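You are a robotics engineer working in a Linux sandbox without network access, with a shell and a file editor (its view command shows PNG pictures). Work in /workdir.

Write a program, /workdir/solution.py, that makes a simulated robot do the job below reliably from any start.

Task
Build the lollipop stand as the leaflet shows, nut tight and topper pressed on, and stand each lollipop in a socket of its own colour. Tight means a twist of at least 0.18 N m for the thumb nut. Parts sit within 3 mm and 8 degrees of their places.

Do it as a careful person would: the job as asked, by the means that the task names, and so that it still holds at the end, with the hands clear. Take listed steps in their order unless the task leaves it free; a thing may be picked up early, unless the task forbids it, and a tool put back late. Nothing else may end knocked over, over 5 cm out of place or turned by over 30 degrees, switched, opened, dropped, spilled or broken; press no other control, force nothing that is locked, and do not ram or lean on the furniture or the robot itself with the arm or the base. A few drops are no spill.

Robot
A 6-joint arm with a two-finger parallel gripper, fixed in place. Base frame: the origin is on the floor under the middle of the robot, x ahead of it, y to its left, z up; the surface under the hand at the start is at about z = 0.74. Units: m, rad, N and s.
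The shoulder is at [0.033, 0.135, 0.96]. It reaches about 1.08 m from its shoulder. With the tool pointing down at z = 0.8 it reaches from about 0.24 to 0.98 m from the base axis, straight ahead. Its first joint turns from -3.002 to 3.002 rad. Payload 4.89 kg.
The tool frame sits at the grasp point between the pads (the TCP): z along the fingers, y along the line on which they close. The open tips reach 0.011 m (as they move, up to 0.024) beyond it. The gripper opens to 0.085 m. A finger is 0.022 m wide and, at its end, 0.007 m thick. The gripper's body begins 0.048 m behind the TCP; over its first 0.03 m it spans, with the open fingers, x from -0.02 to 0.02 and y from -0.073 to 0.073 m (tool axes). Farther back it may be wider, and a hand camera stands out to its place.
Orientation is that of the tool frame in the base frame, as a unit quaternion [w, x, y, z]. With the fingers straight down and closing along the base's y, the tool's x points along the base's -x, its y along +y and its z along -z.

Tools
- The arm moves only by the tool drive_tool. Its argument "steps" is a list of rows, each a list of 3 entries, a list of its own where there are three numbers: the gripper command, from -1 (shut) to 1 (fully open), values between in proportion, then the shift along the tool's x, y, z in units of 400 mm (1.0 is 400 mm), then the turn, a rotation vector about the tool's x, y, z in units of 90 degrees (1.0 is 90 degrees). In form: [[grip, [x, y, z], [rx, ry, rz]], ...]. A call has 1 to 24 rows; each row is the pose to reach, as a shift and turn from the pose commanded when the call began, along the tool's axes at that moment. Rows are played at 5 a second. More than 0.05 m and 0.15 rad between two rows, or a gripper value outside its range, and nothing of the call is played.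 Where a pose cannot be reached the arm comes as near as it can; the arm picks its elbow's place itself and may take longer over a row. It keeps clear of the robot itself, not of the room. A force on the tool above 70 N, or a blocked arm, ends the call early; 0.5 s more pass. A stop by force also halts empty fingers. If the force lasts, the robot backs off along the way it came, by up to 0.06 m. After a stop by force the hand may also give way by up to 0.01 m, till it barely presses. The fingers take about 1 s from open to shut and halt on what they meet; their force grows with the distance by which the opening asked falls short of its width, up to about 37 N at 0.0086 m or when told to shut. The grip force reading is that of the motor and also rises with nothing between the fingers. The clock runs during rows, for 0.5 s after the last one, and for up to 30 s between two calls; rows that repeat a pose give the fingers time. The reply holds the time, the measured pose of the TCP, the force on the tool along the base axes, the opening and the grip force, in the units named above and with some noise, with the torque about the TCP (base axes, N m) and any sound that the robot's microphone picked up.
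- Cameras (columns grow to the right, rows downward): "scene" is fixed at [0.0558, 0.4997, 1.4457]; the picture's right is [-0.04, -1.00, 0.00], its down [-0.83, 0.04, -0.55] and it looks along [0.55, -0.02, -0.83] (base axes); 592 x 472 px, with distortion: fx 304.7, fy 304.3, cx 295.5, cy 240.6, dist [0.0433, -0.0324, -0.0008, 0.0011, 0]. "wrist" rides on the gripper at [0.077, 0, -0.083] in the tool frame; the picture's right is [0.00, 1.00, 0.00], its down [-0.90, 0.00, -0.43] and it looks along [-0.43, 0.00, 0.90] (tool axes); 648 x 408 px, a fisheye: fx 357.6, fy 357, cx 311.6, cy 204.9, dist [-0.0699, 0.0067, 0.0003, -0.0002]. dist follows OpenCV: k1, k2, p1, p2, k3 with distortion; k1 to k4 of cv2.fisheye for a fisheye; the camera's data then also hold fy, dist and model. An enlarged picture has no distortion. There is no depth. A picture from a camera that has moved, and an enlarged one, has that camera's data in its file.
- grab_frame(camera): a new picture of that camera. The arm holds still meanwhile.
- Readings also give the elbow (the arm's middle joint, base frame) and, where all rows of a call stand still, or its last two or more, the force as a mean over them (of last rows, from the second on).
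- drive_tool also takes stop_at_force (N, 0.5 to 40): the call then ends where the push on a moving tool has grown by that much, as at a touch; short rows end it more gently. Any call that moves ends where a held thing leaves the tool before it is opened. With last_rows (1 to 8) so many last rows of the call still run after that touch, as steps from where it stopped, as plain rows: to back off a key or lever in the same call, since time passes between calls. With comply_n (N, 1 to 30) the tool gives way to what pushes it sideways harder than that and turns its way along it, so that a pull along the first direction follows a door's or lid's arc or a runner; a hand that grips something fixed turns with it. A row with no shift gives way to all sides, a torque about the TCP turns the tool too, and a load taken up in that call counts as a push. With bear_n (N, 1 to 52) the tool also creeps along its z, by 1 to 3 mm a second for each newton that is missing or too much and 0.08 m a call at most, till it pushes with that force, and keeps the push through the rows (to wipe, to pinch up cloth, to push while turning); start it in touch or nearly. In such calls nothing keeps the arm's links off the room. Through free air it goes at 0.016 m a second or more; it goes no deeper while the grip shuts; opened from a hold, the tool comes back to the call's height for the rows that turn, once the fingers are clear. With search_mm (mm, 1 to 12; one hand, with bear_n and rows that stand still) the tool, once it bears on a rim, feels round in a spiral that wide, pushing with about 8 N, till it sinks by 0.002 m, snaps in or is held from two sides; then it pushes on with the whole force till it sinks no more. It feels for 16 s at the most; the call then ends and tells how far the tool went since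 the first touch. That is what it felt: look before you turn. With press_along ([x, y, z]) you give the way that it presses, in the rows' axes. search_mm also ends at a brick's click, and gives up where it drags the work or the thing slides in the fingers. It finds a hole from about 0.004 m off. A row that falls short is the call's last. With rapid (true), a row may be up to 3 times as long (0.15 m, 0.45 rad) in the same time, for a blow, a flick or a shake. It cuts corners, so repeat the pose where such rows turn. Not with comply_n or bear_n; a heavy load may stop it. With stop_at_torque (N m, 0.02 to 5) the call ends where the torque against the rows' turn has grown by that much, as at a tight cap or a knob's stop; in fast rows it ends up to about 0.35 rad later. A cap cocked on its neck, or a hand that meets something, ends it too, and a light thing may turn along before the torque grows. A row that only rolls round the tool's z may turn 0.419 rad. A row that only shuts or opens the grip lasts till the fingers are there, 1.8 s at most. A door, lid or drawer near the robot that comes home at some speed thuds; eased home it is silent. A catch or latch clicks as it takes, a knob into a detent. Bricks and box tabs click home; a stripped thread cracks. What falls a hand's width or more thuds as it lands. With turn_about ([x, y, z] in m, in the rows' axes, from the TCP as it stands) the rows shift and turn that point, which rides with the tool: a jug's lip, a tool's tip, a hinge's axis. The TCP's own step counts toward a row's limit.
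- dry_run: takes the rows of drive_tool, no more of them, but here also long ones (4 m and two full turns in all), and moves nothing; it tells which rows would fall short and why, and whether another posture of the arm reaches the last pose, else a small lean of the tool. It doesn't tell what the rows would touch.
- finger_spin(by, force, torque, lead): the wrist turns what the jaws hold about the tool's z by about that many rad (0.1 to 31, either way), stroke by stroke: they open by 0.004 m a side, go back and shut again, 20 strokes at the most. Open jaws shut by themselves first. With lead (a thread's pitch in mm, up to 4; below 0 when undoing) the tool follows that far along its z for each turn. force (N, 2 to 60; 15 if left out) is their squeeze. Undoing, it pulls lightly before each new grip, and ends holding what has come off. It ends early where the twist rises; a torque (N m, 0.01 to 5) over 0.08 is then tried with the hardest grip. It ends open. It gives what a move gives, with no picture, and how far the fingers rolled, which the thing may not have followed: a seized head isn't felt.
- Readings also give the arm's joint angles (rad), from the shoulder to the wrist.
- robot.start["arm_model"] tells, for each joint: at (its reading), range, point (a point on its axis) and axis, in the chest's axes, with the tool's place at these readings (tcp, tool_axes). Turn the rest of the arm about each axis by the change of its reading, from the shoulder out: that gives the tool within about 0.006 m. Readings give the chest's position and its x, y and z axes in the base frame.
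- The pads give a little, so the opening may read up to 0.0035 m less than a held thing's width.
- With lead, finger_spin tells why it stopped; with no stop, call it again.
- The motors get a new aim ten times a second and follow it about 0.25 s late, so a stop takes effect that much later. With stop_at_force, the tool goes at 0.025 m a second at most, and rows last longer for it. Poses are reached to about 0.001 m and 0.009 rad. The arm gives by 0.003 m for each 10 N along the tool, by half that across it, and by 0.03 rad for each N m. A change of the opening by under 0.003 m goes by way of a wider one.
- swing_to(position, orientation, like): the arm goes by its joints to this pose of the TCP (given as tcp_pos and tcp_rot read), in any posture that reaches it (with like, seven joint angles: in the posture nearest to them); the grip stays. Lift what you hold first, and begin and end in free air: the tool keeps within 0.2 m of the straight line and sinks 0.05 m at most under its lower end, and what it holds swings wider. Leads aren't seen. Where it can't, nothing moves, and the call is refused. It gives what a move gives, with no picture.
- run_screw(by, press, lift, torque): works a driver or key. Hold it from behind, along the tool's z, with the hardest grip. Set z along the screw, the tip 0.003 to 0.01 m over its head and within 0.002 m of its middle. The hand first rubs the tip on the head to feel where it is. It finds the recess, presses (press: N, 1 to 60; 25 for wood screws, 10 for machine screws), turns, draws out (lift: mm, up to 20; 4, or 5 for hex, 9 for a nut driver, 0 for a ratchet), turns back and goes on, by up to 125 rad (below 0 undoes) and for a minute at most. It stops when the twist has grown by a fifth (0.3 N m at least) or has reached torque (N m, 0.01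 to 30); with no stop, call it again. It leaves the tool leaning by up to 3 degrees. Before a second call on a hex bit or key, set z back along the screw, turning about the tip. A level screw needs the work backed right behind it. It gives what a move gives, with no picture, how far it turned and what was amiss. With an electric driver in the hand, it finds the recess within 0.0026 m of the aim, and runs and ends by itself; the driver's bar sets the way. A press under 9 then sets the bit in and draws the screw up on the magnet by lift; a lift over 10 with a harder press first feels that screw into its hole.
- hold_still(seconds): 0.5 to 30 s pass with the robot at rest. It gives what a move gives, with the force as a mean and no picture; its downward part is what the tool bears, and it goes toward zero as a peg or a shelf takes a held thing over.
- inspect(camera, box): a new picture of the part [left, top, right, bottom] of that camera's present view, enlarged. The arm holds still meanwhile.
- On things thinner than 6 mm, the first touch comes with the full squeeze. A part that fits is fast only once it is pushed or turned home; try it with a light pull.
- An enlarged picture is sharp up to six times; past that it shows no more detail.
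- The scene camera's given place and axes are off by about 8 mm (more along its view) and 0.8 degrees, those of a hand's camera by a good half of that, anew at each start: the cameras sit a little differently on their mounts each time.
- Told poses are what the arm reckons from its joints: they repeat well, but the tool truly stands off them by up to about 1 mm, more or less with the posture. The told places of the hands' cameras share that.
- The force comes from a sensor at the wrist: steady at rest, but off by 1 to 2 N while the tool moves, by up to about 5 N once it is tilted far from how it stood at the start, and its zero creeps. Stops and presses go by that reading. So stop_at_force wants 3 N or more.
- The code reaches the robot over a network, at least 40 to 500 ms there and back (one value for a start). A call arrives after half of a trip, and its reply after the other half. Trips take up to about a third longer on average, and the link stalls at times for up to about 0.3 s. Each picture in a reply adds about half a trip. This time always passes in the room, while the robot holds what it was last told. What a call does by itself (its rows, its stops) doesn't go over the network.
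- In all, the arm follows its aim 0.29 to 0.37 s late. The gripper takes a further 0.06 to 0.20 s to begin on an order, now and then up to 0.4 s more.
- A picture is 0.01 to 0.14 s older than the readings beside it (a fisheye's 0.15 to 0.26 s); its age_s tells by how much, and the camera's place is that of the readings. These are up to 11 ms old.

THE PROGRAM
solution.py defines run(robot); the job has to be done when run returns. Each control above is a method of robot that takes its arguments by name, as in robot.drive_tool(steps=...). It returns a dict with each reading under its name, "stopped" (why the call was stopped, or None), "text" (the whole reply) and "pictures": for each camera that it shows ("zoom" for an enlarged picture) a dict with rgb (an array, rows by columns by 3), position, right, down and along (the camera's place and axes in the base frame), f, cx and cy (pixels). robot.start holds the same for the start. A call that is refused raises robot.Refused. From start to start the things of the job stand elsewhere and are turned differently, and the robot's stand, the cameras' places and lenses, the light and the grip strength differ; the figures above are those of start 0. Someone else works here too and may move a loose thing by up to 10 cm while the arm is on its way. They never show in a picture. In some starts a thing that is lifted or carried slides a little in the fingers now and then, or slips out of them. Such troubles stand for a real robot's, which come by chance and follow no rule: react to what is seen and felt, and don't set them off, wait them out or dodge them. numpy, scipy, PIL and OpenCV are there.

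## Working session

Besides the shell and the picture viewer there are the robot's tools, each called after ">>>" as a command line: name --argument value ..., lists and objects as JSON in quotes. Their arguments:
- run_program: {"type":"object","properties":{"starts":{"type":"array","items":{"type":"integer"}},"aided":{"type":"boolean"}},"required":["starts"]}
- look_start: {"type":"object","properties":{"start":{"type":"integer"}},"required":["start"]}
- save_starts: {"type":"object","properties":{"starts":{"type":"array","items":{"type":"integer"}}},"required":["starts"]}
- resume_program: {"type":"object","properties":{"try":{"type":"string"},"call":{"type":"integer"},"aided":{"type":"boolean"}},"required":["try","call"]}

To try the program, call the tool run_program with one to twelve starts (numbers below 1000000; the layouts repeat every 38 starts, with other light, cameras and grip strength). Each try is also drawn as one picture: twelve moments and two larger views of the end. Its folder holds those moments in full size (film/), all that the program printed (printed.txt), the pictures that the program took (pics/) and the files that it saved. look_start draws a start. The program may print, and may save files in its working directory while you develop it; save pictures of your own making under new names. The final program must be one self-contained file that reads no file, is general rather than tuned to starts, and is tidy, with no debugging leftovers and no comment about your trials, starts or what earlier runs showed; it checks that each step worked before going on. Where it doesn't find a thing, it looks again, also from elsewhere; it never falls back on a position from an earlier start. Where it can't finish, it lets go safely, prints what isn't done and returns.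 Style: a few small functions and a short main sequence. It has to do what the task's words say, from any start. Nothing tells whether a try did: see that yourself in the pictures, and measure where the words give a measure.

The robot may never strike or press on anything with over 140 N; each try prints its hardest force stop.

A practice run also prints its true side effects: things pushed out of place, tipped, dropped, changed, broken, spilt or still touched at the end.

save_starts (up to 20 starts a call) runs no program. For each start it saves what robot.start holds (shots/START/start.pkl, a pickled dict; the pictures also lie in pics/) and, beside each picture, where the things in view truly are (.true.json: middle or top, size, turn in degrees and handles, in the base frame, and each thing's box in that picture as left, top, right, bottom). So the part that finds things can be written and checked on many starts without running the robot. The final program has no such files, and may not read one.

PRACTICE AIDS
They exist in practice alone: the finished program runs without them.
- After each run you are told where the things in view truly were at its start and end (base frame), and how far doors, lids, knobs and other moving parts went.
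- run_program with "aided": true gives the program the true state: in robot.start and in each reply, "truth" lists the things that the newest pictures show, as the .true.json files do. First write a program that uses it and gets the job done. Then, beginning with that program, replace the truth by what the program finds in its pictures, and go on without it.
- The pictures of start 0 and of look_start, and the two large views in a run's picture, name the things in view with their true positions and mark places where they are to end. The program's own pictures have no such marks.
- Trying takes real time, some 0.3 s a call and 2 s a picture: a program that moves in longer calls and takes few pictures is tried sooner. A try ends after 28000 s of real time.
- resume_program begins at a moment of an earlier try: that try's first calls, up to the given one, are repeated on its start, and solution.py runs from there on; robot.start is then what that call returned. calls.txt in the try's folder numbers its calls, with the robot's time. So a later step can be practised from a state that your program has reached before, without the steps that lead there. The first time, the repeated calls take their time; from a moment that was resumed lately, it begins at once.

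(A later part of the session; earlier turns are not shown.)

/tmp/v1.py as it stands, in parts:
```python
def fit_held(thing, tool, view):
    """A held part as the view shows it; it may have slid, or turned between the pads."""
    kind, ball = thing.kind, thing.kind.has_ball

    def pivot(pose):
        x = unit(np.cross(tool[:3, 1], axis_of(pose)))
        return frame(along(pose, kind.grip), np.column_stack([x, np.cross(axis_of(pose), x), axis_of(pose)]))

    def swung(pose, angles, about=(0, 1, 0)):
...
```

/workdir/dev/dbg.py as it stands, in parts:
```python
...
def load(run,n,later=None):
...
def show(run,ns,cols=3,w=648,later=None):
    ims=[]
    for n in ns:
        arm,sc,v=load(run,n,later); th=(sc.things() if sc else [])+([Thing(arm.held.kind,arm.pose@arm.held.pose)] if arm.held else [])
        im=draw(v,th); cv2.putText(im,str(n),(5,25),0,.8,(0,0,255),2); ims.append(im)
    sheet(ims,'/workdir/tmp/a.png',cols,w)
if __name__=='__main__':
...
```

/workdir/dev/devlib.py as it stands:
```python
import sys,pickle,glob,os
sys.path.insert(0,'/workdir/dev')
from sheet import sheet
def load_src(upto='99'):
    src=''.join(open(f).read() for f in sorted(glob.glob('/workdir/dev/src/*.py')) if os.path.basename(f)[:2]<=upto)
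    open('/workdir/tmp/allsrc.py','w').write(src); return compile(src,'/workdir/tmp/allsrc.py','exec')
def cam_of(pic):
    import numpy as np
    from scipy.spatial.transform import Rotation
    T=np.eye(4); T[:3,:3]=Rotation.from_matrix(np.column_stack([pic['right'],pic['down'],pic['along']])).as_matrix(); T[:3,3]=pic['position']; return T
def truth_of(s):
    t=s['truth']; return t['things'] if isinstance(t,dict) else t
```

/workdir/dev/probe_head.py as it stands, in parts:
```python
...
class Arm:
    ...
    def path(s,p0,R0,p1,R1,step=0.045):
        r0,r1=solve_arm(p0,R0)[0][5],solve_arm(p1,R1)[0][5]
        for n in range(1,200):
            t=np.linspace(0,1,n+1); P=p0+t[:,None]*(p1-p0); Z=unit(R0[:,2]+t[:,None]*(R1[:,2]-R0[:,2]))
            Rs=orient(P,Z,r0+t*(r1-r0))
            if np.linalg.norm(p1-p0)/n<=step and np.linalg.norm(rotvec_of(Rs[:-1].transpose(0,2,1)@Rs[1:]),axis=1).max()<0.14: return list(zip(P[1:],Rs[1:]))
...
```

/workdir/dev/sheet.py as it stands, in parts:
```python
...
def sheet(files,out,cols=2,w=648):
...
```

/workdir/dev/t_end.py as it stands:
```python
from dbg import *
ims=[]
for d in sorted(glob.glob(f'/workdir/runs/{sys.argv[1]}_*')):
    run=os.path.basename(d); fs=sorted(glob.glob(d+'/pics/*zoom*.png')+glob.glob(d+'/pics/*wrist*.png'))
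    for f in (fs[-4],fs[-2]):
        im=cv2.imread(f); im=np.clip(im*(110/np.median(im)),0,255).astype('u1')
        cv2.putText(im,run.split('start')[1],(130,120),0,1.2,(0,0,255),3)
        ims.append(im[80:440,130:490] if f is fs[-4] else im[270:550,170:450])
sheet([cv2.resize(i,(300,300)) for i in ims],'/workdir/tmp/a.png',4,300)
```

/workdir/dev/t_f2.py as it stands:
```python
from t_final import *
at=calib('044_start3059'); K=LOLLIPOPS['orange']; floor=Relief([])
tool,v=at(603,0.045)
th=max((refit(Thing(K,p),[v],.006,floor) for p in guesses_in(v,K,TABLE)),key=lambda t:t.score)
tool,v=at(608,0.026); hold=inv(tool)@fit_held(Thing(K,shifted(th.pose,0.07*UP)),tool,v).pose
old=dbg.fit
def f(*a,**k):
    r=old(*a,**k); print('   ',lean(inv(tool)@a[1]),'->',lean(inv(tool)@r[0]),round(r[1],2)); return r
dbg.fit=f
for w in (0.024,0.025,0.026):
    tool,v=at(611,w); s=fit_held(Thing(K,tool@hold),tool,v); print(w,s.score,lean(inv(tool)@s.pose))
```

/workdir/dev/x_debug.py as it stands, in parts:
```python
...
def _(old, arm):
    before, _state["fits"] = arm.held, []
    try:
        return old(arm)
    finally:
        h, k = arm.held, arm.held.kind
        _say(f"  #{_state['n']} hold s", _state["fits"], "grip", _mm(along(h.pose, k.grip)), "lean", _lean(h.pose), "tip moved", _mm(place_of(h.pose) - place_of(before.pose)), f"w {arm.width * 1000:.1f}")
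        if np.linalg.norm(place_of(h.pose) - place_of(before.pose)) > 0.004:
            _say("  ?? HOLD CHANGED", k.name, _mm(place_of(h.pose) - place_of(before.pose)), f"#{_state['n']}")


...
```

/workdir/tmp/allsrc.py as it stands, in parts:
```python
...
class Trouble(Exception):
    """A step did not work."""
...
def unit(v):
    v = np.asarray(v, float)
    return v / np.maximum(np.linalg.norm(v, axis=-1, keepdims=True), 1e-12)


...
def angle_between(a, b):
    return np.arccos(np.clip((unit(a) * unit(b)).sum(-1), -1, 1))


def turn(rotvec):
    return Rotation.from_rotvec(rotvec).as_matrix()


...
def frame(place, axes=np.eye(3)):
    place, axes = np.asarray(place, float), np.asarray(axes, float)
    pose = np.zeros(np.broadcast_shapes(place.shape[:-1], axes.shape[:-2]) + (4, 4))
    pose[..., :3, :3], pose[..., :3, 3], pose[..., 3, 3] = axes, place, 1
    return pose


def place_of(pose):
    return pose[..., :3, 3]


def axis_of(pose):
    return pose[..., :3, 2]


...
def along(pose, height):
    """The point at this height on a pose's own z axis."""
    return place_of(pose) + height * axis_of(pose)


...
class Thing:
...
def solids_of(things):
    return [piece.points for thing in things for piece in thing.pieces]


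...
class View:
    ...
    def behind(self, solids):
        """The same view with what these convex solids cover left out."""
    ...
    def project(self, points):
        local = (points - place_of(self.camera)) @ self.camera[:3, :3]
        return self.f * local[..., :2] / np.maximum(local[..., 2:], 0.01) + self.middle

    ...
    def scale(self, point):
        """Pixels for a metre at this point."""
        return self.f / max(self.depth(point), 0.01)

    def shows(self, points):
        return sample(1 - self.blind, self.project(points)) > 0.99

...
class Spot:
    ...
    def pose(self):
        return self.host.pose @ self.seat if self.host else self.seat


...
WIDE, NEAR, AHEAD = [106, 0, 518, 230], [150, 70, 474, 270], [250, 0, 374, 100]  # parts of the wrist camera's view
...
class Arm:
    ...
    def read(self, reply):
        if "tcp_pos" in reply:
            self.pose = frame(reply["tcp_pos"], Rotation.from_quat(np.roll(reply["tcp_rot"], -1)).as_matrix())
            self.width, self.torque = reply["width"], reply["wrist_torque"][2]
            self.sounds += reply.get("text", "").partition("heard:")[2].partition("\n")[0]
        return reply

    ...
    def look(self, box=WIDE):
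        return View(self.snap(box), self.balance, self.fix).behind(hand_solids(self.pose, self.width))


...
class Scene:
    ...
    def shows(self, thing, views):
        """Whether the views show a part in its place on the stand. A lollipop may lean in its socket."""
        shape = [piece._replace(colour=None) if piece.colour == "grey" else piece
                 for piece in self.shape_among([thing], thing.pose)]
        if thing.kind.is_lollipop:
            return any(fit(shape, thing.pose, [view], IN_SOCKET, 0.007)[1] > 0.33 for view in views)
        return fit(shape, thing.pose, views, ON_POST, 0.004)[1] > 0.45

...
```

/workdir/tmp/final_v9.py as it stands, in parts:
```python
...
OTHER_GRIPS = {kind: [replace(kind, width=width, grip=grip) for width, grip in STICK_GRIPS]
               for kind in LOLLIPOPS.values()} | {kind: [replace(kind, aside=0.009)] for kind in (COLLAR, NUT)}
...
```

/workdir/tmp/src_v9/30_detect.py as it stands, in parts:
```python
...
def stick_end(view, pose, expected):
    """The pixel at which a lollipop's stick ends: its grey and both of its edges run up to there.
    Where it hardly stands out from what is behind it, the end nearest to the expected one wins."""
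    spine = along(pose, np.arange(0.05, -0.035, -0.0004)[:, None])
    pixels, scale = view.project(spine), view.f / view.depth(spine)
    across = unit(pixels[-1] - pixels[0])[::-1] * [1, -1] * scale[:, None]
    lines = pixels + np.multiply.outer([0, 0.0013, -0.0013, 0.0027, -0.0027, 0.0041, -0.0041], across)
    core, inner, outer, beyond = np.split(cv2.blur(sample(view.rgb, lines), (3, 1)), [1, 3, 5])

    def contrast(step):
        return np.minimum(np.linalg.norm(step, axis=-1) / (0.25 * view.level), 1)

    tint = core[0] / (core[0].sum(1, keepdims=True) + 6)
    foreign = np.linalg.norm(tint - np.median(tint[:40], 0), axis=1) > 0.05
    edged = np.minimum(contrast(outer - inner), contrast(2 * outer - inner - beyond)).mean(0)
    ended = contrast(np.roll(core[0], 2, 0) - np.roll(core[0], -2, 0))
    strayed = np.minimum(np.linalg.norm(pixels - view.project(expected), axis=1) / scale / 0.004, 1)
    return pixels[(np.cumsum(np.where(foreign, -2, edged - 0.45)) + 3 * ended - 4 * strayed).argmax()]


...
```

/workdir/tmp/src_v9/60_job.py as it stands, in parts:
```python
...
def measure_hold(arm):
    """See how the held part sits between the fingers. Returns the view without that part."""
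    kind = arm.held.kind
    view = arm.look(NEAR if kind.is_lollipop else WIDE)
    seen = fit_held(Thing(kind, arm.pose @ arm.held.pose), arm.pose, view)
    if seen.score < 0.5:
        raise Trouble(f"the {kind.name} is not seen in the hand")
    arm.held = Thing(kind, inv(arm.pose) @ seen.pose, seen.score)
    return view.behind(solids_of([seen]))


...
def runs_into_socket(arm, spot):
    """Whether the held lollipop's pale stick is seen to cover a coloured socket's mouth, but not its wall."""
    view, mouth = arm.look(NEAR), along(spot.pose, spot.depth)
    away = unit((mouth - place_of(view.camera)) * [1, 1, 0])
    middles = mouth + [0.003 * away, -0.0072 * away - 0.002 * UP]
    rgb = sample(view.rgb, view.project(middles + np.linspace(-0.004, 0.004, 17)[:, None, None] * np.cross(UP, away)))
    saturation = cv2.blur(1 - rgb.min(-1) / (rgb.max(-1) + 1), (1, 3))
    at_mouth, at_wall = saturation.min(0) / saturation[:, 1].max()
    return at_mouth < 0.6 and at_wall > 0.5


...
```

```bash
cd /workdir/dev; python3 - <<'E'
p='src/30_detect.py'; s=open(p).read(); i=s.index('def fit_held('); open(p,'w').write(s[:i]+open('/tmp/v1.py').read())
p='src/60_job.py'; s=open(p).read()
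s=s.replace("""    view, mouth = arm.look(NEAR), along(spot.pose, spot.depth)
    away = unit(""","""    head = solids_of([Thing(arm.held.kind, arm.pose @ arm.held.pose)])[:1]
    view, mouth = arm.look(NEAR).behind(head), along(spot.pose, spot.depth)
    away = unit(""")
s=s.replace("    return at_mouth < 0.6 and at_wall > 0.5","    return view.shows(mouth) and at_mouth < 0.6 and at_wall > 0.5")
s=s.replace("    if seen.score < 0.5:\n        raise Trouble(f\"the {kind.name} is not seen in the hand\")","    if seen.score < (0.6 if kind.is_lollipop else 0.5):\n        raise Trouble(f\"the {kind.name} is not seen in the hand\")")
open(p,'w').write(s)
E
diff -r ../tmp/src_v9/60_job.py src/60_job.py; python3 t_f2.py | grep '^0'; grep -h -B1 "HOLD CHANGED" ../runs/0{31,32,33,37,41,42}_*/log.txt | grep -v '^--' | cut -c14-200 | paste - - | sed 's/?? HOLD CHANGED//' | cut -c1-220
cat > t_slide2.py <<'E'
from dbg import *
import os,time
part=int(sys.argv[1]); res={}
for j,d in enumerate(sorted(glob.glob('/workdir/runs/0[34][237]_start*'))):
    r=os.path.basename(d)
    if r[:3] not in ('033','037','042') or j%2!=part: continue
    fs=sorted(glob.glob(d+'/shots/*.pkl')); hs=[pickle.load(open(f,'rb'))['held'] for f in fs]
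    for i in range(1,len(fs)-1):
        a,b=hs[i-1],hs[i]
        if a and b and 'lollipop' not in b[0][0]:
            arm,sc,v=load(r,i+1); K=arm.held.kind; true=fit_held(Thing(K,arm.pose@arm.held.pose),arm.pose,v); after=inv(arm.pose)@true.pose
            rng=np.random.default_rng(i+1000*j); a=rng.uniform(0,2*np.pi); size=np.radians(rng.uniform(4,10))
            x=unit(np.cross([0,1,0],axis_of(after))); rv=size*((np.cos(a)*x if K.has_ball else 0)+np.sin(a)*np.array([0,1,0]))
            c=along(after,K.grip); prior=frame(c+rng.normal(size=3)*[.002,0,.002],turn(rv))@frame(-c)@after
            s=fit_held(Thing(K,arm.pose@prior),arm.pose,v); h=inv(arm.pose)@s.pose
            err=np.linalg.norm(place_of(h)-place_of(after))*1e3; ang=np.degrees(angle_between(axis_of(h),axis_of(after)))
            res.setdefault(K.name,[]).append((err,ang,s.score))
            if err>2 or ang>3: print(r,i+1,K.name,f'true s {true.score:.2f} err {err:.1f} ang {ang:.1f} s {s.score:.2f}',flush=True)
for k,v in res.items():
    v=np.array(v); print(k,len(v),np.percentile(v[:,0],[50,90]).round(2).tolist(),np.percentile(v[:,1],[50,90]).round(2).tolist())
E
python3 t_slide2.py 0 > /tmp/s1.txt 2>&1 & python3 t_slide2.py 1 > /tmp/s2.txt 2>&1; wait; cat /tmp/s1.txt /tmp/s2.txt
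```

```text
24c24
<     if seen.score < 0.5:
---
>     if seen.score < (0.6 if kind.is_lollipop else 0.5):
100c100,101
<     view, mouth = arm.look(NEAR), along(spot.pose, spot.depth)
---
>     head = solids_of([Thing(arm.held.kind, arm.pose @ arm.held.pose)])[:1]
>     view, mouth = arm.look(NEAR).behind(head), along(spot.pose, spot.depth)
106c107
<     return at_mouth < 0.6 and at_wall > 0.5
---
>     return view.shows(mouth) and at_mouth < 0.6 and at_wall > 0.5
0.024 0.864406779661017 [34.   5.6]
0.025 0.8681318681318682 [33.8  5.6]
0.026 0.8641304347826086 [33.9  5.6]
   #66 hold s [0.97, 0.84] grip [-2.3 -0.4 17. ] lean [68.9  0.7] tip moved [ 13.4  -0.  -21.8] w 25.5	    green lollipop [ 13.4  -0.  -21.8] #66
   #86 hold s [0.91, 0.91] grip [-2.3  0.2 15. ] lean [49.2  5. ] tip moved [-0.9  6.8 -0.5] w 25.5	    green lollipop [-0.9  6.8 -0.5] #86
   #112 hold s [0.87, 0.8] grip [-0.8  0.7 14.3] lean [62.1  5.6] tip moved [  9.2   8.5 -15.1] w 25.5	    red lollipop [  9.2   8.5 -15.1] #112
   #143 hold s [0.92, 0.84] grip [-3.5  0.8 14.8] lean [36.1  5.3] tip moved [ 4.3  7.1 -4.6] w 25.5	    purple lollipop [ 4.3  7.1 -4.6] #143
   #144 hold s [0.94, 0.94] grip [-3.   0.9 14.3] lean [31.1  4.9] tip moved [-5.3 -0.5  3.4] w 25.5	    purple lollipop [-5.3 -0.5  3.4] #144
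   #148 hold s [0.77] grip [ 2.3 -0.1 21. ] lean [105.8   0.1] tip moved [-0.   0.5 -4.5] w 26.4	    orange lollipop [-0.   0.5 -4.5] #148
   #153 hold s [0.86, 0.84] grip [-1.6  0.1 14.6] lean [56.6 -3.6] tip moved [ 4.7 -5.  -7.5] w 25.5	    orange lollipop [ 4.7 -5.  -7.5] #153
   #154 hold s [0.86, 0.87] grip [-1.5  0.1 14.9] lean [49.7 -4. ] tip moved [-5.7 -0.5  7.9] w 25.5	    orange lollipop [-5.7 -0.5  7.9] #154
   #109 hold s [0.86, 0.85] grip [-2.1 -0.  14.4] lean [49.2 -5.3] tip moved [-1.1 -7.1 -0.7] w 25.6	    red lollipop [-1.1 -7.1 -0.7] #109
   #120 hold s [0.92] grip [ 0.8  0.1 17.1] lean [93.6 -0.2] tip moved [-0.2  0.2 -4.2] w 26.4	    yellow lollipop [-0.2  0.2 -4.2] #120
   #134 hold s [0.82, 0.77] grip [-1.8 -0.  16.2] lean [56.9  0.4] tip moved [ 6.2 -0.1 -7.6] w 26.4	    orange lollipop [ 6.2 -0.1 -7.6] #134
   #135 hold s [0.92, 0.91] grip [-2.3 -0.2 16.8] lean [50.3  0.4] tip moved [-6.  -0.1  8.1] w 26.4	    orange lollipop [-6.  -0.1  8.1] #135
   #145 hold s [0.79] grip [ 0.7 -0.4 17.2] lean [106.6   0.1] tip moved [-0.5  0.2 -5.8] w 26.4	    orange lollipop [-0.5  0.2 -5.8] #145
   #146 hold s [0.84] grip [-0.9 -0.4 14. ] lean [100.6   0. ] tip moved [ 0.4 -0.1  5. ] w 26.4	    orange lollipop [ 0.4 -0.1  5. ] #146
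   #149 hold s [0.91, 0.94] grip [-1.4 -0.3 14.3] lean [49.4 -5.7] tip moved [-1.1 -8.7 -0.3] w 25.6	    orange lollipop [-1.1 -8.7 -0.3] #149
   #150 hold s [0.83, 0.71] grip [-1.6  0.3 12.9] lean [ 70.5 -10.8] tip moved [ 13.5  -6.6 -27.2] w 25.3	    orange lollipop [ 13.5  -6.6 -27.2] #150
   #28 hold s [0.81] grip [-0.5 -0.3 14.5] lean [69.4  8.5] tip moved [-5.5 10.5 15.5] w 25.5	    purple lollipop [-5.5 10.5 15.5] #28
   #97 hold s [0.5, 0.88, 0.91] grip [-0.9 -0.  14.2] lean [48.9  5.7] tip moved [-0.9  8.  -0.5] w 25.5	    green lollipop [-0.9  8.  -0.5] #97
   #111 hold s [0.89, 0.89] grip [-0.8 -0.3 14.4] lean [49.2 -4.9] tip moved [-1.5 -6.8  0. ] w 25.5	    purple lollipop [-1.5 -6.8  0. ] #111
   #30 hold s [0.9] grip [-0.4 -0.2 12.9] lean [80.4 -9. ] tip moved [ -1.7 -13.1  -0. ] w 25.1	    purple lollipop [ -1.7 -13.1  -0. ] #30
   #74 hold s [0.55, 0.6, 0.79, 0.84] grip [-2.1 -0.4 15.8] lean [68.7  5.3] tip moved [ 12.9   6.4 -22.7] w 25.7	    green lollipop [ 12.9   6.4 -22.7] #74
   #98 hold s [0.83, 0.8] grip [-3.5 -0.  15.4] lean [49.8  5. ] tip moved [ 9.   6.9 -9.8] w 25.7	    red lollipop [ 9.   6.9 -9.8] #98
   #99 hold s [0.78, 0.81] grip [-3.3  0.4 15.3] lean [39.7  4.9] tip moved [-9.9  0.3  9.8] w 25.7	    red lollipop [-9.9  0.3  9.8] #99
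   #67 hold s [0.91, 0.94] grip [-0.4 -0.4 13.9] lean [48.4 -4.9] tip moved [-2.  -7.4  0.6] w 25.7	    green lollipop [-2.  -7.4  0.6] #67
   #76 hold s [0.96, 0.96] grip [-2.8  0.7 18.5] lean [48.  -0.5] tip moved [-2.1  0.3  3.7] w 26.4	    yellow lollipop [-2.1  0.3  3.7] #76
   #124 hold s [0.87] grip [-1.   0.1 14. ] lean [99.5  0.1] tip moved [-0.6  0.2  4.1] w 25.7	    orange lollipop [-0.6  0.2  4.1] #124
   #36 hold s [0.86] grip [-0.1 -0.1 23.3] lean [-0.5  0.7] tip moved [ 0.   0.1 11.2] w 32.0	    small tier [ 0.   0.1 11.2] #36
   #58 hold s [0.61, 0.89, 0.88] grip [-2.7  0.1 13.9] lean [30.2  6.2] tip moved [-1.1  8.6 -0.9] w 25.6	    yellow lollipop [-1.1  8.6 -0.9] #58
   #78 hold s [0.86, 0.85] grip [-2.2  0.1 16. ] lean [57.7 -0.4] tip moved [ 7.2  0.2 -9.4] w 25.6	    red lollipop [ 7.2  0.2 -9.4] #78
   #20 hold s [0.29, 0.81] grip [ 3.5  0.5 15.7] lean [65.1 32.1] tip moved [ 14.3 -11.7   0.7] w 25.7	    red lollipop [ 14.3 -11.7   0.7] #20
   #97 hold s [0.86, 0.89] grip [ 0.2  0.5 13.3] lean [53.7 -0.2] tip moved [ 3.7  0.  -4.2] w 26.4	    purple lollipop [ 3.7  0.  -4.2] #97
   #108 hold s [0.86] grip [ 0.   0.3 13.8] lean [ 82.1 -30.2] tip moved [ 1.3  1.7 -4. ] w 25.7	    purple lollipop [ 1.3  1.7 -4. ] #108
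   #118 hold s [0.9] grip [ 0.3 -0.9 17.6] lean [ 59.5 -41.8] tip moved [-1.  -1.8  4.2] w 25.1	    orange lollipop [-1.  -1.8  4.2] #118
   #94 hold s [0.88, 0.89] grip [-3.3 -0.3 16.3] lean [44.5  0.1] tip moved [ 3.5 -0.1 -2.9] w 25.6	    orange lollipop [ 3.5 -0.1 -2.9] #94
   #95 hold s [0.92, 0.92] grip [-3.3  0.3 15.5] lean [41.   0.5] tip moved [-3.6  1.1  2.6] w 25.6	    orange lollipop [-3.6  1.1  2.6] #95
   #133 hold s [0.25, 0.2, 0.22, 0.86] grip [ 3.1  0.1 14.8] lean [64.8 31.9] tip moved [ 12.6 -11.6   1.5] w 25.5	    purple lollipop [ 12.6 -11.6   1.5] #133
   #104 hold s [0.83] grip [ 0.2 -0.  12.5] lean [83.2 -0.2] tip moved [ 0.8 -0.2 -4.5] w 25.6	    purple lollipop [ 0.8 -0.2 -4.5] #104
   #114 hold s [0.82] grip [-1.2  0.2 14.6] lean [98.8 -0. ] tip moved [0.7 1.  5.4] w 25.6	    orange lollipop [0.7 1.  5.4] #114
   #52 hold s [0.83, 0.83] grip [-3.   0.1 14.1] lean [29.5  4.7] tip moved [-1.   7.2 -0.8] w 25.5	    red lollipop [-1.   7.2 -0.8] #52
   #58 hold s [0.67, 0.77, 0.61, 0.76, 0.58, 0.64, 0.59, 0.39, 0.83] grip [-2.4 -0.3 14.9] lean [49.9 -6. ] tip moved [-0.9 -9.  -0.8] w 25.5	    red lollipop [-0.9 -9.  -0.8] #58
   #101 hold s [0.83, 0.68] grip [-1.   0.4 15.5] lean [62.1  0. ] tip moved [  9.8   1.  -13.4] w 25.5	    orange lollipop [  9.8   1.  -13.4] #101
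   #49 hold s [0.88, 0.87] grip [-1.7 -0.  15. ] lean [53.1  0.1] tip moved [ 2.7  0.3 -3.8] w 25.7	    red lollipop [ 2.7  0.3 -3.8] #49
   #50 hold s [0.75, 0.63] grip [-1.5  0.1 14.7] lean [69.   4.9] tip moved [ 10.7   6.9 -20. ] w 25.7	    red lollipop [ 10.7   6.9 -20. ] #50
   #74 hold s [0.87, 0.87] grip [-1.2  0.  15. ] lean [49.6  6.9] tip moved [-0.2  9.1 -1.2] w 25.7	    green lollipop [-0.2  9.1 -1.2] #74
   #118 hold s [0.88, 0.89] grip [-2.1  0.4 14.4] lean [49.7  5.2] tip moved [-1.6  8.1 -0.7] w 25.7	    yellow lollipop [-1.6  8.1 -0.7] #118
   #128 hold s [0.94, 0.82] grip [-2.2  0.3 15.1] lean [67.9  4.6] tip moved [ 11.1   6.9 -20.9] w 25.7	    orange lollipop [ 11.1   6.9 -20.9] #128
   #141 hold s [0.3, 0.85, 0.84] grip [-1.9  0.7 15. ] lean [49.9  6.7] tip moved [-1.2  9.2 -0.4] w 25.7	    purple lollipop [-1.2  9.2 -0.4] #141
   #157 hold s [0.89, 0.82] grip [-1.7  0.5 15. ] lean [66.3  5.1] tip moved [ 11.    7.7 -20. ] w 25.7	    orange lollipop [ 11.    7.7 -20. ] #157
   #50 hold s [0.88, 0.88] grip [-1.3 -0.3 13.4] lean [39.3 -4.6] tip moved [-1.3 -7.2 -0.6] w 25.5	    yellow lollipop [-1.3 -7.2 -0.6] #50
   #109 hold s [0.29, 0.16, 0.56, 0.21, 0.38, 0.21, 0.89] grip [-2.9  0.1 15. ] lean [130.   -0.6] tip moved [-14.3  -0.7 -45.2] w 6.6	    orange lollipop [-14.3  -0.7 -45.2] #109
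   #76 hold s [0.95] grip [ 1.4 -0.2 16.4] lean [ 66.6 -35.8] tip moved [ 8.9  6.6 -1.8] w 25.2	    green lollipop [ 8.9  6.6 -1.8] #76
   #77 hold s [0.92] grip [ 1.7 -0.4 16.6] lean [ 63.  -35.9] tip moved [-1.5 -0.3  3.9] w 25.2	    green lollipop [-1.5 -0.3  3.9] #77
   #86 hold s [0.82] grip [ 3.4 -0.1 16.5] lean [63.7 40.7] tip moved [ 6.  -1.8  1.2] w 25.2	    red lollipop [ 6.  -1.8  1.2] #86
   #100 hold s [0.95, 0.93] grip [-2.1  0.2 14.1] lean [48.7 -3.7] tip moved [-2.6 -5.4  0.4] w 25.6	    purple lollipop [-2.6 -5.4  0.4] #100
   #58 hold s [0.77, 0.72] grip [-2.2  0.2 13.9] lean [62.6 -5.9] tip moved [  8.9  -8.6 -15.3] w 25.7	    red lollipop [  8.9  -8.6 -15.3] #58
   #61 hold s [0.83, 0.7] grip [-1.9 -0.3 15.3] lean [65.7 -0. ] tip moved [ 11.4  -0.7 -18.8] w 25.6	    red lollipop [ 11.4  -0.7 -18.8] #61
   #73 hold s [0.83] grip [ 0.9 -0.  17.6] lean [ 64.2 -36.4] tip moved [6.6 5.2 1.8] w 25.5	    yellow lollipop [6.6 5.2 1.8] #73
   #74 hold s [0.93] grip [ 2.8  0.1 16.8] lean [ 69.7 -39.7] tip moved [ 1.6 -3.6 -7.5] w 25.2	    yellow lollipop [ 1.6 -3.6 -7.5] #74
   #95 hold s [0.89, 0.89] grip [-1.5  0.4 14. ] lean [49.9  6.1] tip moved [-1.5  8.7 -1.4] w 25.5	    red lollipop [-1.5  8.7 -1.4] #95
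   #101 hold s [0.94, 0.87] grip [-3.3  0.2 16.3] lean [54.9  4.1] tip moved [ 2.9  6.  -6.8] w 25.5	    orange lollipop [ 2.9  6.  -6.8] #101
   #102 hold s [0.92, 0.92] grip [-3.3 -0.3 16.3] lean [48.3  4.5] tip moved [-5.8  0.1  7.3] w 25.5	    orange lollipop [-5.8  0.1  7.3] #102
   #115 hold s [0.72, 0.71] grip [ 1.1  0.1 11.6] lean [16.1  0.6] tip moved [-4.   0.9  0.4] w 26.4	    orange lollipop [-4.   0.9  0.4] #115
   #112 hold s [0.91, 0.84] grip [-3.8 -0.  15.1] lean [52.5 -5.5] tip moved [ 10.2  -7.4 -13.3] w 25.5	    orange lollipop [ 10.2  -7.4 -13.3] #112
   #63 hold s [0.74] grip [ 1.1  0.3 19.4] lean [100.3   0.2] tip moved [-0.5  0.6 -8.2] w 25.6	    red lollipop [-0.5  0.6 -8.2] #63
   #64 hold s [0.85] grip [ 1.4  0.2 13.1] lean [92.6 -0.1] tip moved [ 1.5 -0.5  4.5] w 25.6	    red lollipop [ 1.5 -0.5  4.5] #64
   #39 hold s [0.64, 0.98] grip [-5.1  0.  21. ] lean [46.3 -0.4] tip moved [-5.3 -0.2  7.5] w 26.1	    long sleeve [-5.3 -0.2  7.5] #39
   #110 hold s [0.79, 0.81] grip [-3.8  0.1 15.5] lean [26.1 -4.4] tip moved [-4.1 -5.5  1.2] w 25.5	    green lollipop [-4.1 -5.5  1.2] #110
   #139 hold s [0.88, 0.9] grip [-3.8 -0.2 16.1] lean [29.5  4.5] tip moved [-2.2  5.7  1.3] w 25.5	    yellow lollipop [-2.2  5.7  1.3] #139
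   #163 hold s [0.87, 0.87] grip [-3.1 -0.3 17.3] lean [25.5  0.9] tip moved [-7.   1.3  4.4] w 25.5	    orange lollipop [-7.   1.3  4.4] #163
   #177 hold s [0.89] grip [-2.9  0.2 19.5] lean [82.2 25.8] tip moved [ 1.9 -5.2  0.1] w 25.2	    purple lollipop [ 1.9 -5.2  0.1] #177
   #95 hold s [0.09, 0.25, 0.16, 0.23, 0.09, 0.22, 0.94] grip [-4.7 -0.8 19.6] lean [138.3  -7.1] tip moved [-21.5  -4.1 -51.4] w 6.8	    green lollipop [-21.5  -4.1 -51.4] #95
   #253 hold s [0.86, 0.82] grip [-1.8 -0.  13.6] lean [68.6  6.7] tip moved [ 11.7   8.6 -23.6] w 25.6	    orange lollipop [ 11.7   8.6 -23.6] #253
   #119 hold s [0.84, 0.85] grip [-3.5 -0.  19.6] lean [55.   0.4] tip moved [ 4.   0.1 -4.9] w 26.3	    orange lollipop [ 4.   0.1 -4.9] #119
   #143 hold s [0.89, 0.97] grip [-5.2 -0.3 16.7] lean [62.9  3.5] tip moved [ 31.1   5.4 -32.6] w 26.3	    orange lollipop [ 31.1   5.4 -32.6] #143
   #20 hold s [0.49, 0.71, 0.3, 0.71, 0.44, 0.1, 0.26, 0.09] grip [ 4.7  0.  15. ] lean [39.8  0.1] tip moved [ 4.  -0.   3.1] w 31.9	    large tier [ 4.  -0.   3.1] #20
   #65 hold s [0.87, 0.85] grip [-1.3  0.6 15.2] lean [54.4  4.6] tip moved [ 2.8  7.1 -5.3] w 25.5	    green lollipop [ 2.8  7.1 -5.3] #65
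   #66 hold s [0.91, 0.91] grip [-1.5  0.5 15. ] lean [49.9  4.6] tip moved [-4.2 -0.1  4.9] w 25.5	    green lollipop [-4.2 -0.1  4.9] #66
   #77 hold s [0.94, 0.96] grip [-0.9  0.3 13.8] lean [50.1  4.2] tip moved [-1.   6.2 -0. ] w 25.5	    yellow lollipop [-1.   6.2 -0. ] #77
   #62 hold s [0.94] grip [ 0.1 -0.3 13.5] lean [74.9 31.4] tip moved [-0.8  0.3  4.1] w 25.3	    yellow lollipop [-0.8  0.3  4.1] #62
   #63 hold s [0.55, 0.84, 0.83] grip [-2.   0.4 15.1] lean [57.5  5.6] tip moved [ 5.8  7.6 -9.9] w 25.6	    green lollipop [ 5.8  7.6 -9.9] #63
   #64 hold s [0.91, 0.91] grip [-1.9  0.2 14.6] lean [49.   5.9] tip moved [-7.1  0.3  9. ] w 25.6	    green lollipop [-7.1  0.3  9. ] #64
   #70 hold s [0.94, 0.95] grip [-1.7  0.2 13.4] lean [39.4  4.3] tip moved [-1.6  6.4 -1.3] w 25.6	    yellow lollipop [-1.6  6.4 -1.3] #70
   #80 hold s [0.9, 0.85] grip [ 0.4  0.  14.3] lean [66.1  5.5] tip moved [ 12.2   7.2 -21.6] w 25.6	    green lollipop [ 12.2   7.2 -21.6] #80
   #108 hold s [0.83, 0.84] grip [-1.2 -0.  15.2] lean [45.   0.3] tip moved [ 5.1 -0.4 -4.3] w 26.2	    yellow lollipop [ 5.1 -0.4 -4.3] #108
   #114 hold s [0.9, 0.87] grip [-0.7  0.1 14.3] lean [66.2  5.1] tip moved [ 10.    6.9 -18.4] w 25.6	    purple lollipop [ 10.    6.9 -18.4] #114
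   #127 hold s [0.91, 0.91] grip [-1.5  0.2 14.2] lean [49.3 -3.7] tip moved [-1.1 -4.2 -0.2] w 25.6	    orange lollipop [-1.1 -4.2 -0.2] #127
033_start2 24 long sleeve true s 1.00 err 4.6 ang 6.2 s 0.89
033_start2 32 collar true s 0.81 err 3.2 ang 3.4 s 0.82
033_start28 24 long sleeve true s 0.94 err 1.6 ang 4.4 s 0.94
033_start34 32 collar true s 0.78 err 3.0 ang 2.8 s 0.74
033_start36 24 long sleeve true s 0.97 err 1.2 ang 4.1 s 0.76
033_start36 32 collar true s 0.90 err 5.5 ang 11.2 s 0.72
037_start760 44 thumb nut true s 1.00 err 2.2 ang 0.5 s 1.00
037_start760 53 topper true s 0.99 err 3.8 ang 0.9 s 0.81
037_start877 16 short sleeve true s 0.87 err 1.6 ang 4.2 s 0.74
037_start955 24 long sleeve true s 1.00 err 1.0 ang 5.9 s 0.98
042_start2289 74 collar true s 1.00 err 2.8 ang 2.0 s 1.00
042_start2293 24 long sleeve true s 1.00 err 1.5 ang 4.4 s 0.93
042_start2293 32 collar true s 0.77 err 2.1 ang 2.2 s 0.79
042_start2293 45 topper true s 0.80 err 2.1 ang 0.5 s 0.71
042_start2298 32 collar true s 0.74 err 3.3 ang 14.3 s 0.65
042_start2308 46 thumb nut true s 0.98 err 2.4 ang 2.5 s 0.91
short sleeve 13 [0.48, 1.43] [1.48, 2.11]
large tier 22 [0.03, 0.07] [0.01, 0.03]
long sleeve 13 [0.99, 1.54] [1.89, 5.63]
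small tier 12 [0.28, 0.9] [0.75, 1.63]
collar 11 [2.09, 3.27] [1.97, 11.15]
thumb nut 14 [0.77, 1.88] [0.64, 1.0]
topper 12 [0.72, 2.06] [0.17, 0.82]
033_start27 45 collar true s 0.88 err 1.8 ang 3.2 s 0.86
033_start29 16 short sleeve true s 0.80 err 3.1 ang 4.4 s 0.77
033_start29 40 thumb nut true s 0.98 err 3.1 ang 6.4 s 0.88
033_start35 25 long sleeve true s 1.00 err 2.5 ang 2.6 s 1.00
033_start37 32 collar true s 0.80 err 6.0 ang 11.8 s 0.70
033_start37 36 thumb nut true s 0.98 err 0.5 ang 3.3 s 0.90
037_start1072 16 short sleeve true s 0.83 err 2.7 ang 3.0 s 0.76
037_start1072 32 long sleeve true s 1.00 err 4.0 ang 8.0 s 0.82
037_start799 28 long sleeve true s 1.00 err 1.4 ang 5.3 s 1.00
037_start799 36 collar true s 0.92 err 4.8 ang 4.4 s 0.90
037_start916 28 long sleeve true s 0.98 err 2.5 ang 2.8 s 0.91
037_start916 36 collar true s 0.81 err 2.5 ang 1.9 s 0.79
037_start916 40 thumb nut true s 1.00 err 4.0 ang 5.8 s 0.94
037_start994 16 short sleeve true s 0.79 err 2.0 ang 2.5 s 0.71
037_start994 41 thumb nut true s 1.00 err 2.6 ang 3.0 s 1.00
042_start2292 25 long sleeve true s 1.00 err 2.9 ang 2.8 s 0.96
042_start2292 33 collar true s 1.00 err 2.7 ang 1.2 s 1.00
042_start2296 38 collar true s 0.89 err 1.8 ang 5.5 s 0.70
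042_start2296 42 thumb nut true s 1.00 err 2.3 ang 6.7 s 0.79
042_start2301 46 collar true s 0.79 err 2.2 ang 6.6 s 0.58
042_start2313 49 topper true s 1.00 err 3.1 ang 0.8 s 0.82
short sleeve 12 [0.51, 2.59] [2.3, 2.97]
large tier 13 [0.02, 0.14] [0.01, 0.11]
long sleeve 12 [1.17, 2.85] [2.57, 5.07]
small tier 12 [0.12, 0.48] [0.32, 0.93]
collar 12 [1.81, 4.55] [1.86, 6.52]
thumb nut 13 [1.08, 3.02] [2.15, 6.25]
topper 13 [0.28, 0.97] [0.07, 0.43]
```

```bash
cd /workdir/dev; cat > t_slide3.py <<'E'
from dbg import *
import os,dbg
def lean(h):
    a=-axis_of(h); return np.degrees([np.arctan2(a[0],a[2]),np.arcsin(a[1])])
if not os.path.exists('/workdir/tmp/slide3.pkl'):
    out=[]
    for d in sorted(glob.glob('/workdir/runs/0[34][1237]_start*')):
        r=os.path.basename(d); fs=sorted(glob.glob(d+'/shots/*.pkl')); hs=[pickle.load(open(f,'rb'))['held'] for f in fs]
        log=open(d+'/log.txt').read() if fs else ''
        import re
        for m in re.finditer(r'HOLD CHANGED (\w+) lollipop .*#(\d+)',log):
            n=int(m[2]); b=hs[n-1]
            if hs[n-2] and 15<lean(b[0][1])[0]<60 and abs(lean(b[0][1])[1])<2: out.append((r,n))
    pickle.dump(out,open('/workdir/tmp/slide3.pkl','wb'))
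s=''
for r,n in pickle.load(open('/workdir/tmp/slide3.pkl','rb')):
    arm,sc,v=load(r,n); K=arm.held.kind; t=fit_held(Thing(K,arm.pose@arm.held.pose),arm.pose,v); a,b=lean(arm.held.pose),lean(inv(arm.pose)@t.pose)
    s+=f'{b[0]-a[0]:+.0f}/{b[1]:.0f}'+(f'({r[:3]}_{r[9:]}:{n})' if abs(b[0]-a[0])>4 else '')+' '
print(s)
E
python3 t_slide3.py; python3 - <<'E'
p='src/30_detect.py'; s=open(p).read()
s=s.replace("    across = unit(pixels[-1] - pixels[0])[::-1] * [1, -1] * scale[:, None]\n","    onward = unit(pixels[-1] - pixels[0])\n    across = onward[::-1] * [1, -1] * scale[:, None]\n")
s=s.replace("np.minimum(np.linalg.norm(pixels - view.project(expected), axis=1) / scale / 0.004, 1)","np.minimum(abs((pixels - view.project(expected)) @ onward) / scale / 0.004, 1)")
open(p,'w').write(s)
E
echo; python3 t_slide3.py
```

```text
-1/5 +12/6(031_15:112) +4/5(031_15:143) +6/-4(031_15:153) -7/0(031_17:135) -1/6 -1/-5 +5/6(031_21:74) +10/5(031_21:98) -2/-5 +0/6 -4/0 -0/-6 +16/5(033_34:50) -0/7 -1/5 +17/5(033_34:128) -1/7 +16/5(033_34:157) -1/-5 -2/-4 +12/-6(037_1072:58) -1/6 +4/4(037_799:101) +12/-5(037_955:112) -5/1(041_1228:163) +18/7(041_1384:253) +3/5 -1/4 +8/6(042_2301:63) -1/4 +16/5(042_2301:80) +14/5(042_2301:114) -1/-4 

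-1/5 +12/6(031_15:112) -1/5 +6/-4(031_15:153) -7/0(031_17:135) -1/6 -1/-5 -0/6 -1/5 -2/-5 +0/6 -4/0 -0/-6 -1/5 -0/7 -1/5 +17/5(033_34:128) -1/7 +16/5(033_34:157) -1/-5 -2/-4 +12/-6(037_1072:58) -1/6 +4/4(037_799:101) -0/-6 -5/1(041_1228:163) -1/6 -1/5 -1/4 +8/6(042_2301:63) -1/4 +16/5(042_2301:80) -1/5 -1/-4 
```

```bash
cd /workdir/dev; cat > t_slide4.py <<'E'
from dbg import *
ims=[]
for a in sys.argv[1:]:
    r,n=a.split(':'); r=r.replace('_','_start'); arm,sc,v=load(r,int(n)); K=arm.held.kind; p=arm.pose@arm.held.pose
    t=fit_held(Thing(K,p),arm.pose,v)
    im=np.clip(v.rgb*(110/v.level),0,255).astype('u1')[:,:,::-1].copy()
    e=v.project(place_of(p)); g=v.project(place_of(t.pose)); x,y=e.astype(int); x0,y0=max(x-70,0),max(y-70,0)
    c=cv2.resize(im[y0:y0+140,x0:x0+140],(420,420),interpolation=cv2.INTER_CUBIC)
    for q,col in((e,(255,0,0)),(g,(0,0,255))): cv2.circle(c,tuple(((q-[x0,y0]+.5)*3).astype(int)),3,col,-1)
    cv2.putText(c,a,(5,20),0,.6,(0,0,255),1); ims.append(c)
sheet(ims,'/workdir/tmp/a.png',4,380)
E
python3 t_slide4.py 031_15:112 031_15:153 033_34:128 033_34:157 037_1072:58 037_799:101 042_2301:63 042_2301:80
```

```text
(no output)
```

View /workdir/tmp/a.png

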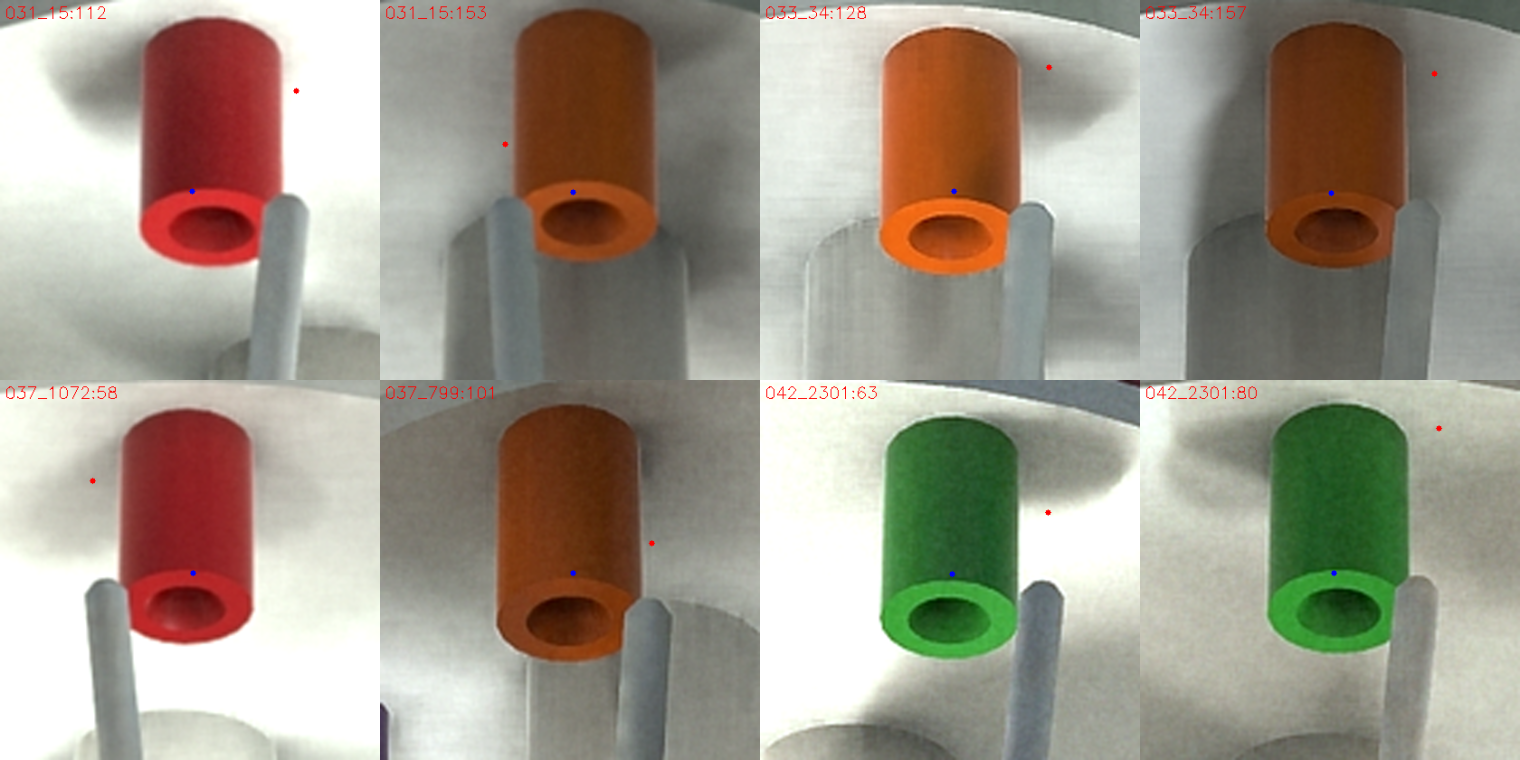

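```bash
cd /workdir/dev; grep -n "edged" src/30_detect.py; python3 - <<'E'
p='src/30_detect.py'; s=open(p).read()
s=s.replace("    edged = np.minimum(contrast(outer - inner), contrast(2 * outer - inner - beyond)).mean(0)\n","    edged = [0.7, 0.3] @ np.sort(np.minimum(contrast(outer - inner), contrast(2 * outer - inner - beyond)), 0)\n")
open(p,'w').write(s)
E
python3 t_slide3.py; python3 t_slide.py 0 2 1 > /tmp/s1.txt 2>&1 & python3 t_slide.py 1 2 1  > /tmp/s2.txt 2>&1; wait; cat /tmp/s1.txt /tmp/s2.txt; python3 t_slide.py 0 2 0 > /tmp/s1.txt 2>&1 & python3 t_slide.py 1 2 0 > /tmp/s2.txt 2>&1; wait; cat /tmp/s1.txt /tmp/s2.txt; python3 t_f2.py | grep '^0'
```

```text
235:    edged = np.minimum(contrast(outer - inner), contrast(2 * outer - inner - beyond)).mean(0)
238:    return pixels[(np.cumsum(np.where(foreign, -2, edged - 0.45)) + 3 * ended - 4 * strayed).argmax()]
-1/5 -1/5 -1/5 -0/-4 -7/0(031_17:135) -1/6 -1/-5 -0/6 -1/5 -2/-5 +0/6 -4/0 -0/-6 -1/5 -0/7 -1/5 -1/4 -1/7 -1/5 -1/-5 -2/-4 -1/-5 -1/6 -2/4 -0/-6 -5/1(041_1228:163) -1/6 -1/5 -1/4 -1/6 -1/4 -1/6 -1/5 -1/-4 
122 bad 0 bad&accepted 0 median [0.02, 0.16] scores [0.7, 0.74, 0.79, 0.9] 19s
037_start799 101 orange lollipop true [54.9  4.1] prior [50.6  0.2] got [48.4  4.3] err 9.0 s 0.95
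042_start2296 65 green lollipop true [54.4  4.6] prior [52.9 13.2] got [49.7  4.6] err 6.3 s 0.87
042_start2301 63 green lollipop true [57.5  5.6] prior [50.8  0.8] got [49.2  5.9] err 11.6 s 0.85
123 bad 3 bad&accepted 3 median [0.02, 0.18] scores [0.74, 0.77, 0.81, 0.9] 20s
122 bad 0 bad&accepted 0 median [0.0, 0.0] scores [0.7, 0.74, 0.79, 0.9] 20s
037_start799 101 orange lollipop true [54.9  4.1] prior [50.9  0.1] got [48.4  4.3] err 9.0 s 0.94
042_start2296 65 green lollipop true [54.4  4.6] prior [51.3 -0. ] got [49.9  4.6] err 6.3 s 0.88
042_start2301 63 green lollipop true [57.5  5.6] prior [50.1  0.7] got [49.2  5.9] err 11.7 s 0.86
123 bad 3 bad&accepted 3 median [0.0, 0.0] scores [0.74, 0.77, 0.82, 0.9] 17s
0.024 0.8596491228070176 [30.8  5.4]
0.025 0.8685714285714285 [30.7  5.4]
0.026 0.8722222222222222 [30.7  5.4]
```

```bash
cd /workdir/dev; cat > t_slide5.py <<'E'
from dbg import *
import os,dbg
old={}; exec(open('/workdir/tmp/final_v9.py').read(),old)
part=int(sys.argv[1]); low={}; n=0
for j,d in enumerate(sorted(glob.glob('/workdir/runs/0[34][237]_start*'))):
    r=os.path.basename(d)
    if r[:3] not in ('037','042') or j%2!=part: continue
    log=open(d+'/log.txt').read(); import re
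    for m in re.finditer(r'#(\d+) hold s \[([^\]]*)\] grip \[[^\]]*\] lean \[([^\]]*)\].* w ([\d.]+)',log):
        i=int(m[1]); arm,sc,v=load(r,i); K=arm.held.kind
        if float(m[4])<10: K=OTHER_GRIPS[K][2 if float(m[4])>5.5 else 0]
        t=fit_held(Thing(K,arm.pose@arm.held.pose),arm.pose,v); a=-axis_of(inv(arm.pose)@t.pose); l=np.degrees([np.arctan2(a[0],a[2]),np.arcsin(a[1])]); n+=1
        was=np.array(m[3].split(),float); key='lolly' if K.is_lollipop else K.name; low[key]=min(low.get(key,1),round(t.score,2))
        if abs(l-was).max()>2 or t.score<.62: print(r,i,K.name,'was',was,m[2][:20],'now',l,round(t.score,2))
print(n,low)
E
python3 t_slide5.py 0 > /tmp/s1.txt 2>&1 & python3 t_slide5.py 1 > /tmp/s2.txt 2>&1; wait; cat /tmp/s1.txt /tmp/s2.txt; python3 t_end.py 044
```

```text
037_start955 112 orange lollipop was [52.5 -5.5] 0.91, 0.84 now [39.9 -6.1] 0.91
344 {'short sleeve': 0.73, 'large tier': 0.71, 'long sleeve': 0.91, 'small tier': 0.7, 'collar': 0.72, 'thumb nut': 0.98, 'topper': 0.76, 'lolly': 0.7}
037_start1072 58 red lollipop was [62.6 -5.9] 0.77, 0.72 now [49.4 -5.4] 0.79
037_start799 101 orange lollipop was [54.9  4.1] 0.94, 0.87 now [48.4  4.3] 0.94
037_start799 127 orange lollipop was [50.8  0.4] 0.48, 0.41, 0.38, 0. now [50.1 11.7] 0.87
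042_start2296 65 green lollipop was [54.4  4.6] 0.87, 0.85 now [49.9  4.6] 0.88
042_start2301 63 green lollipop was [57.5  5.6] 0.55, 0.84, 0.83 now [49.2  5.9] 0.86
042_start2301 80 green lollipop was [66.1  5.5] 0.9, 0.85 now [48.7  5.6] 0.92
042_start2301 114 purple lollipop was [66.2  5.1] 0.9, 0.87 now [51.2  5.4] 0.9
364 {'short sleeve': 0.71, 'large tier': 0.71, 'long sleeve': 0.89, 'small tier': 0.7, 'collar': 0.79, 'thumb nut': 0.93, 'topper': 0.77, 'lolly': 0.71}
```

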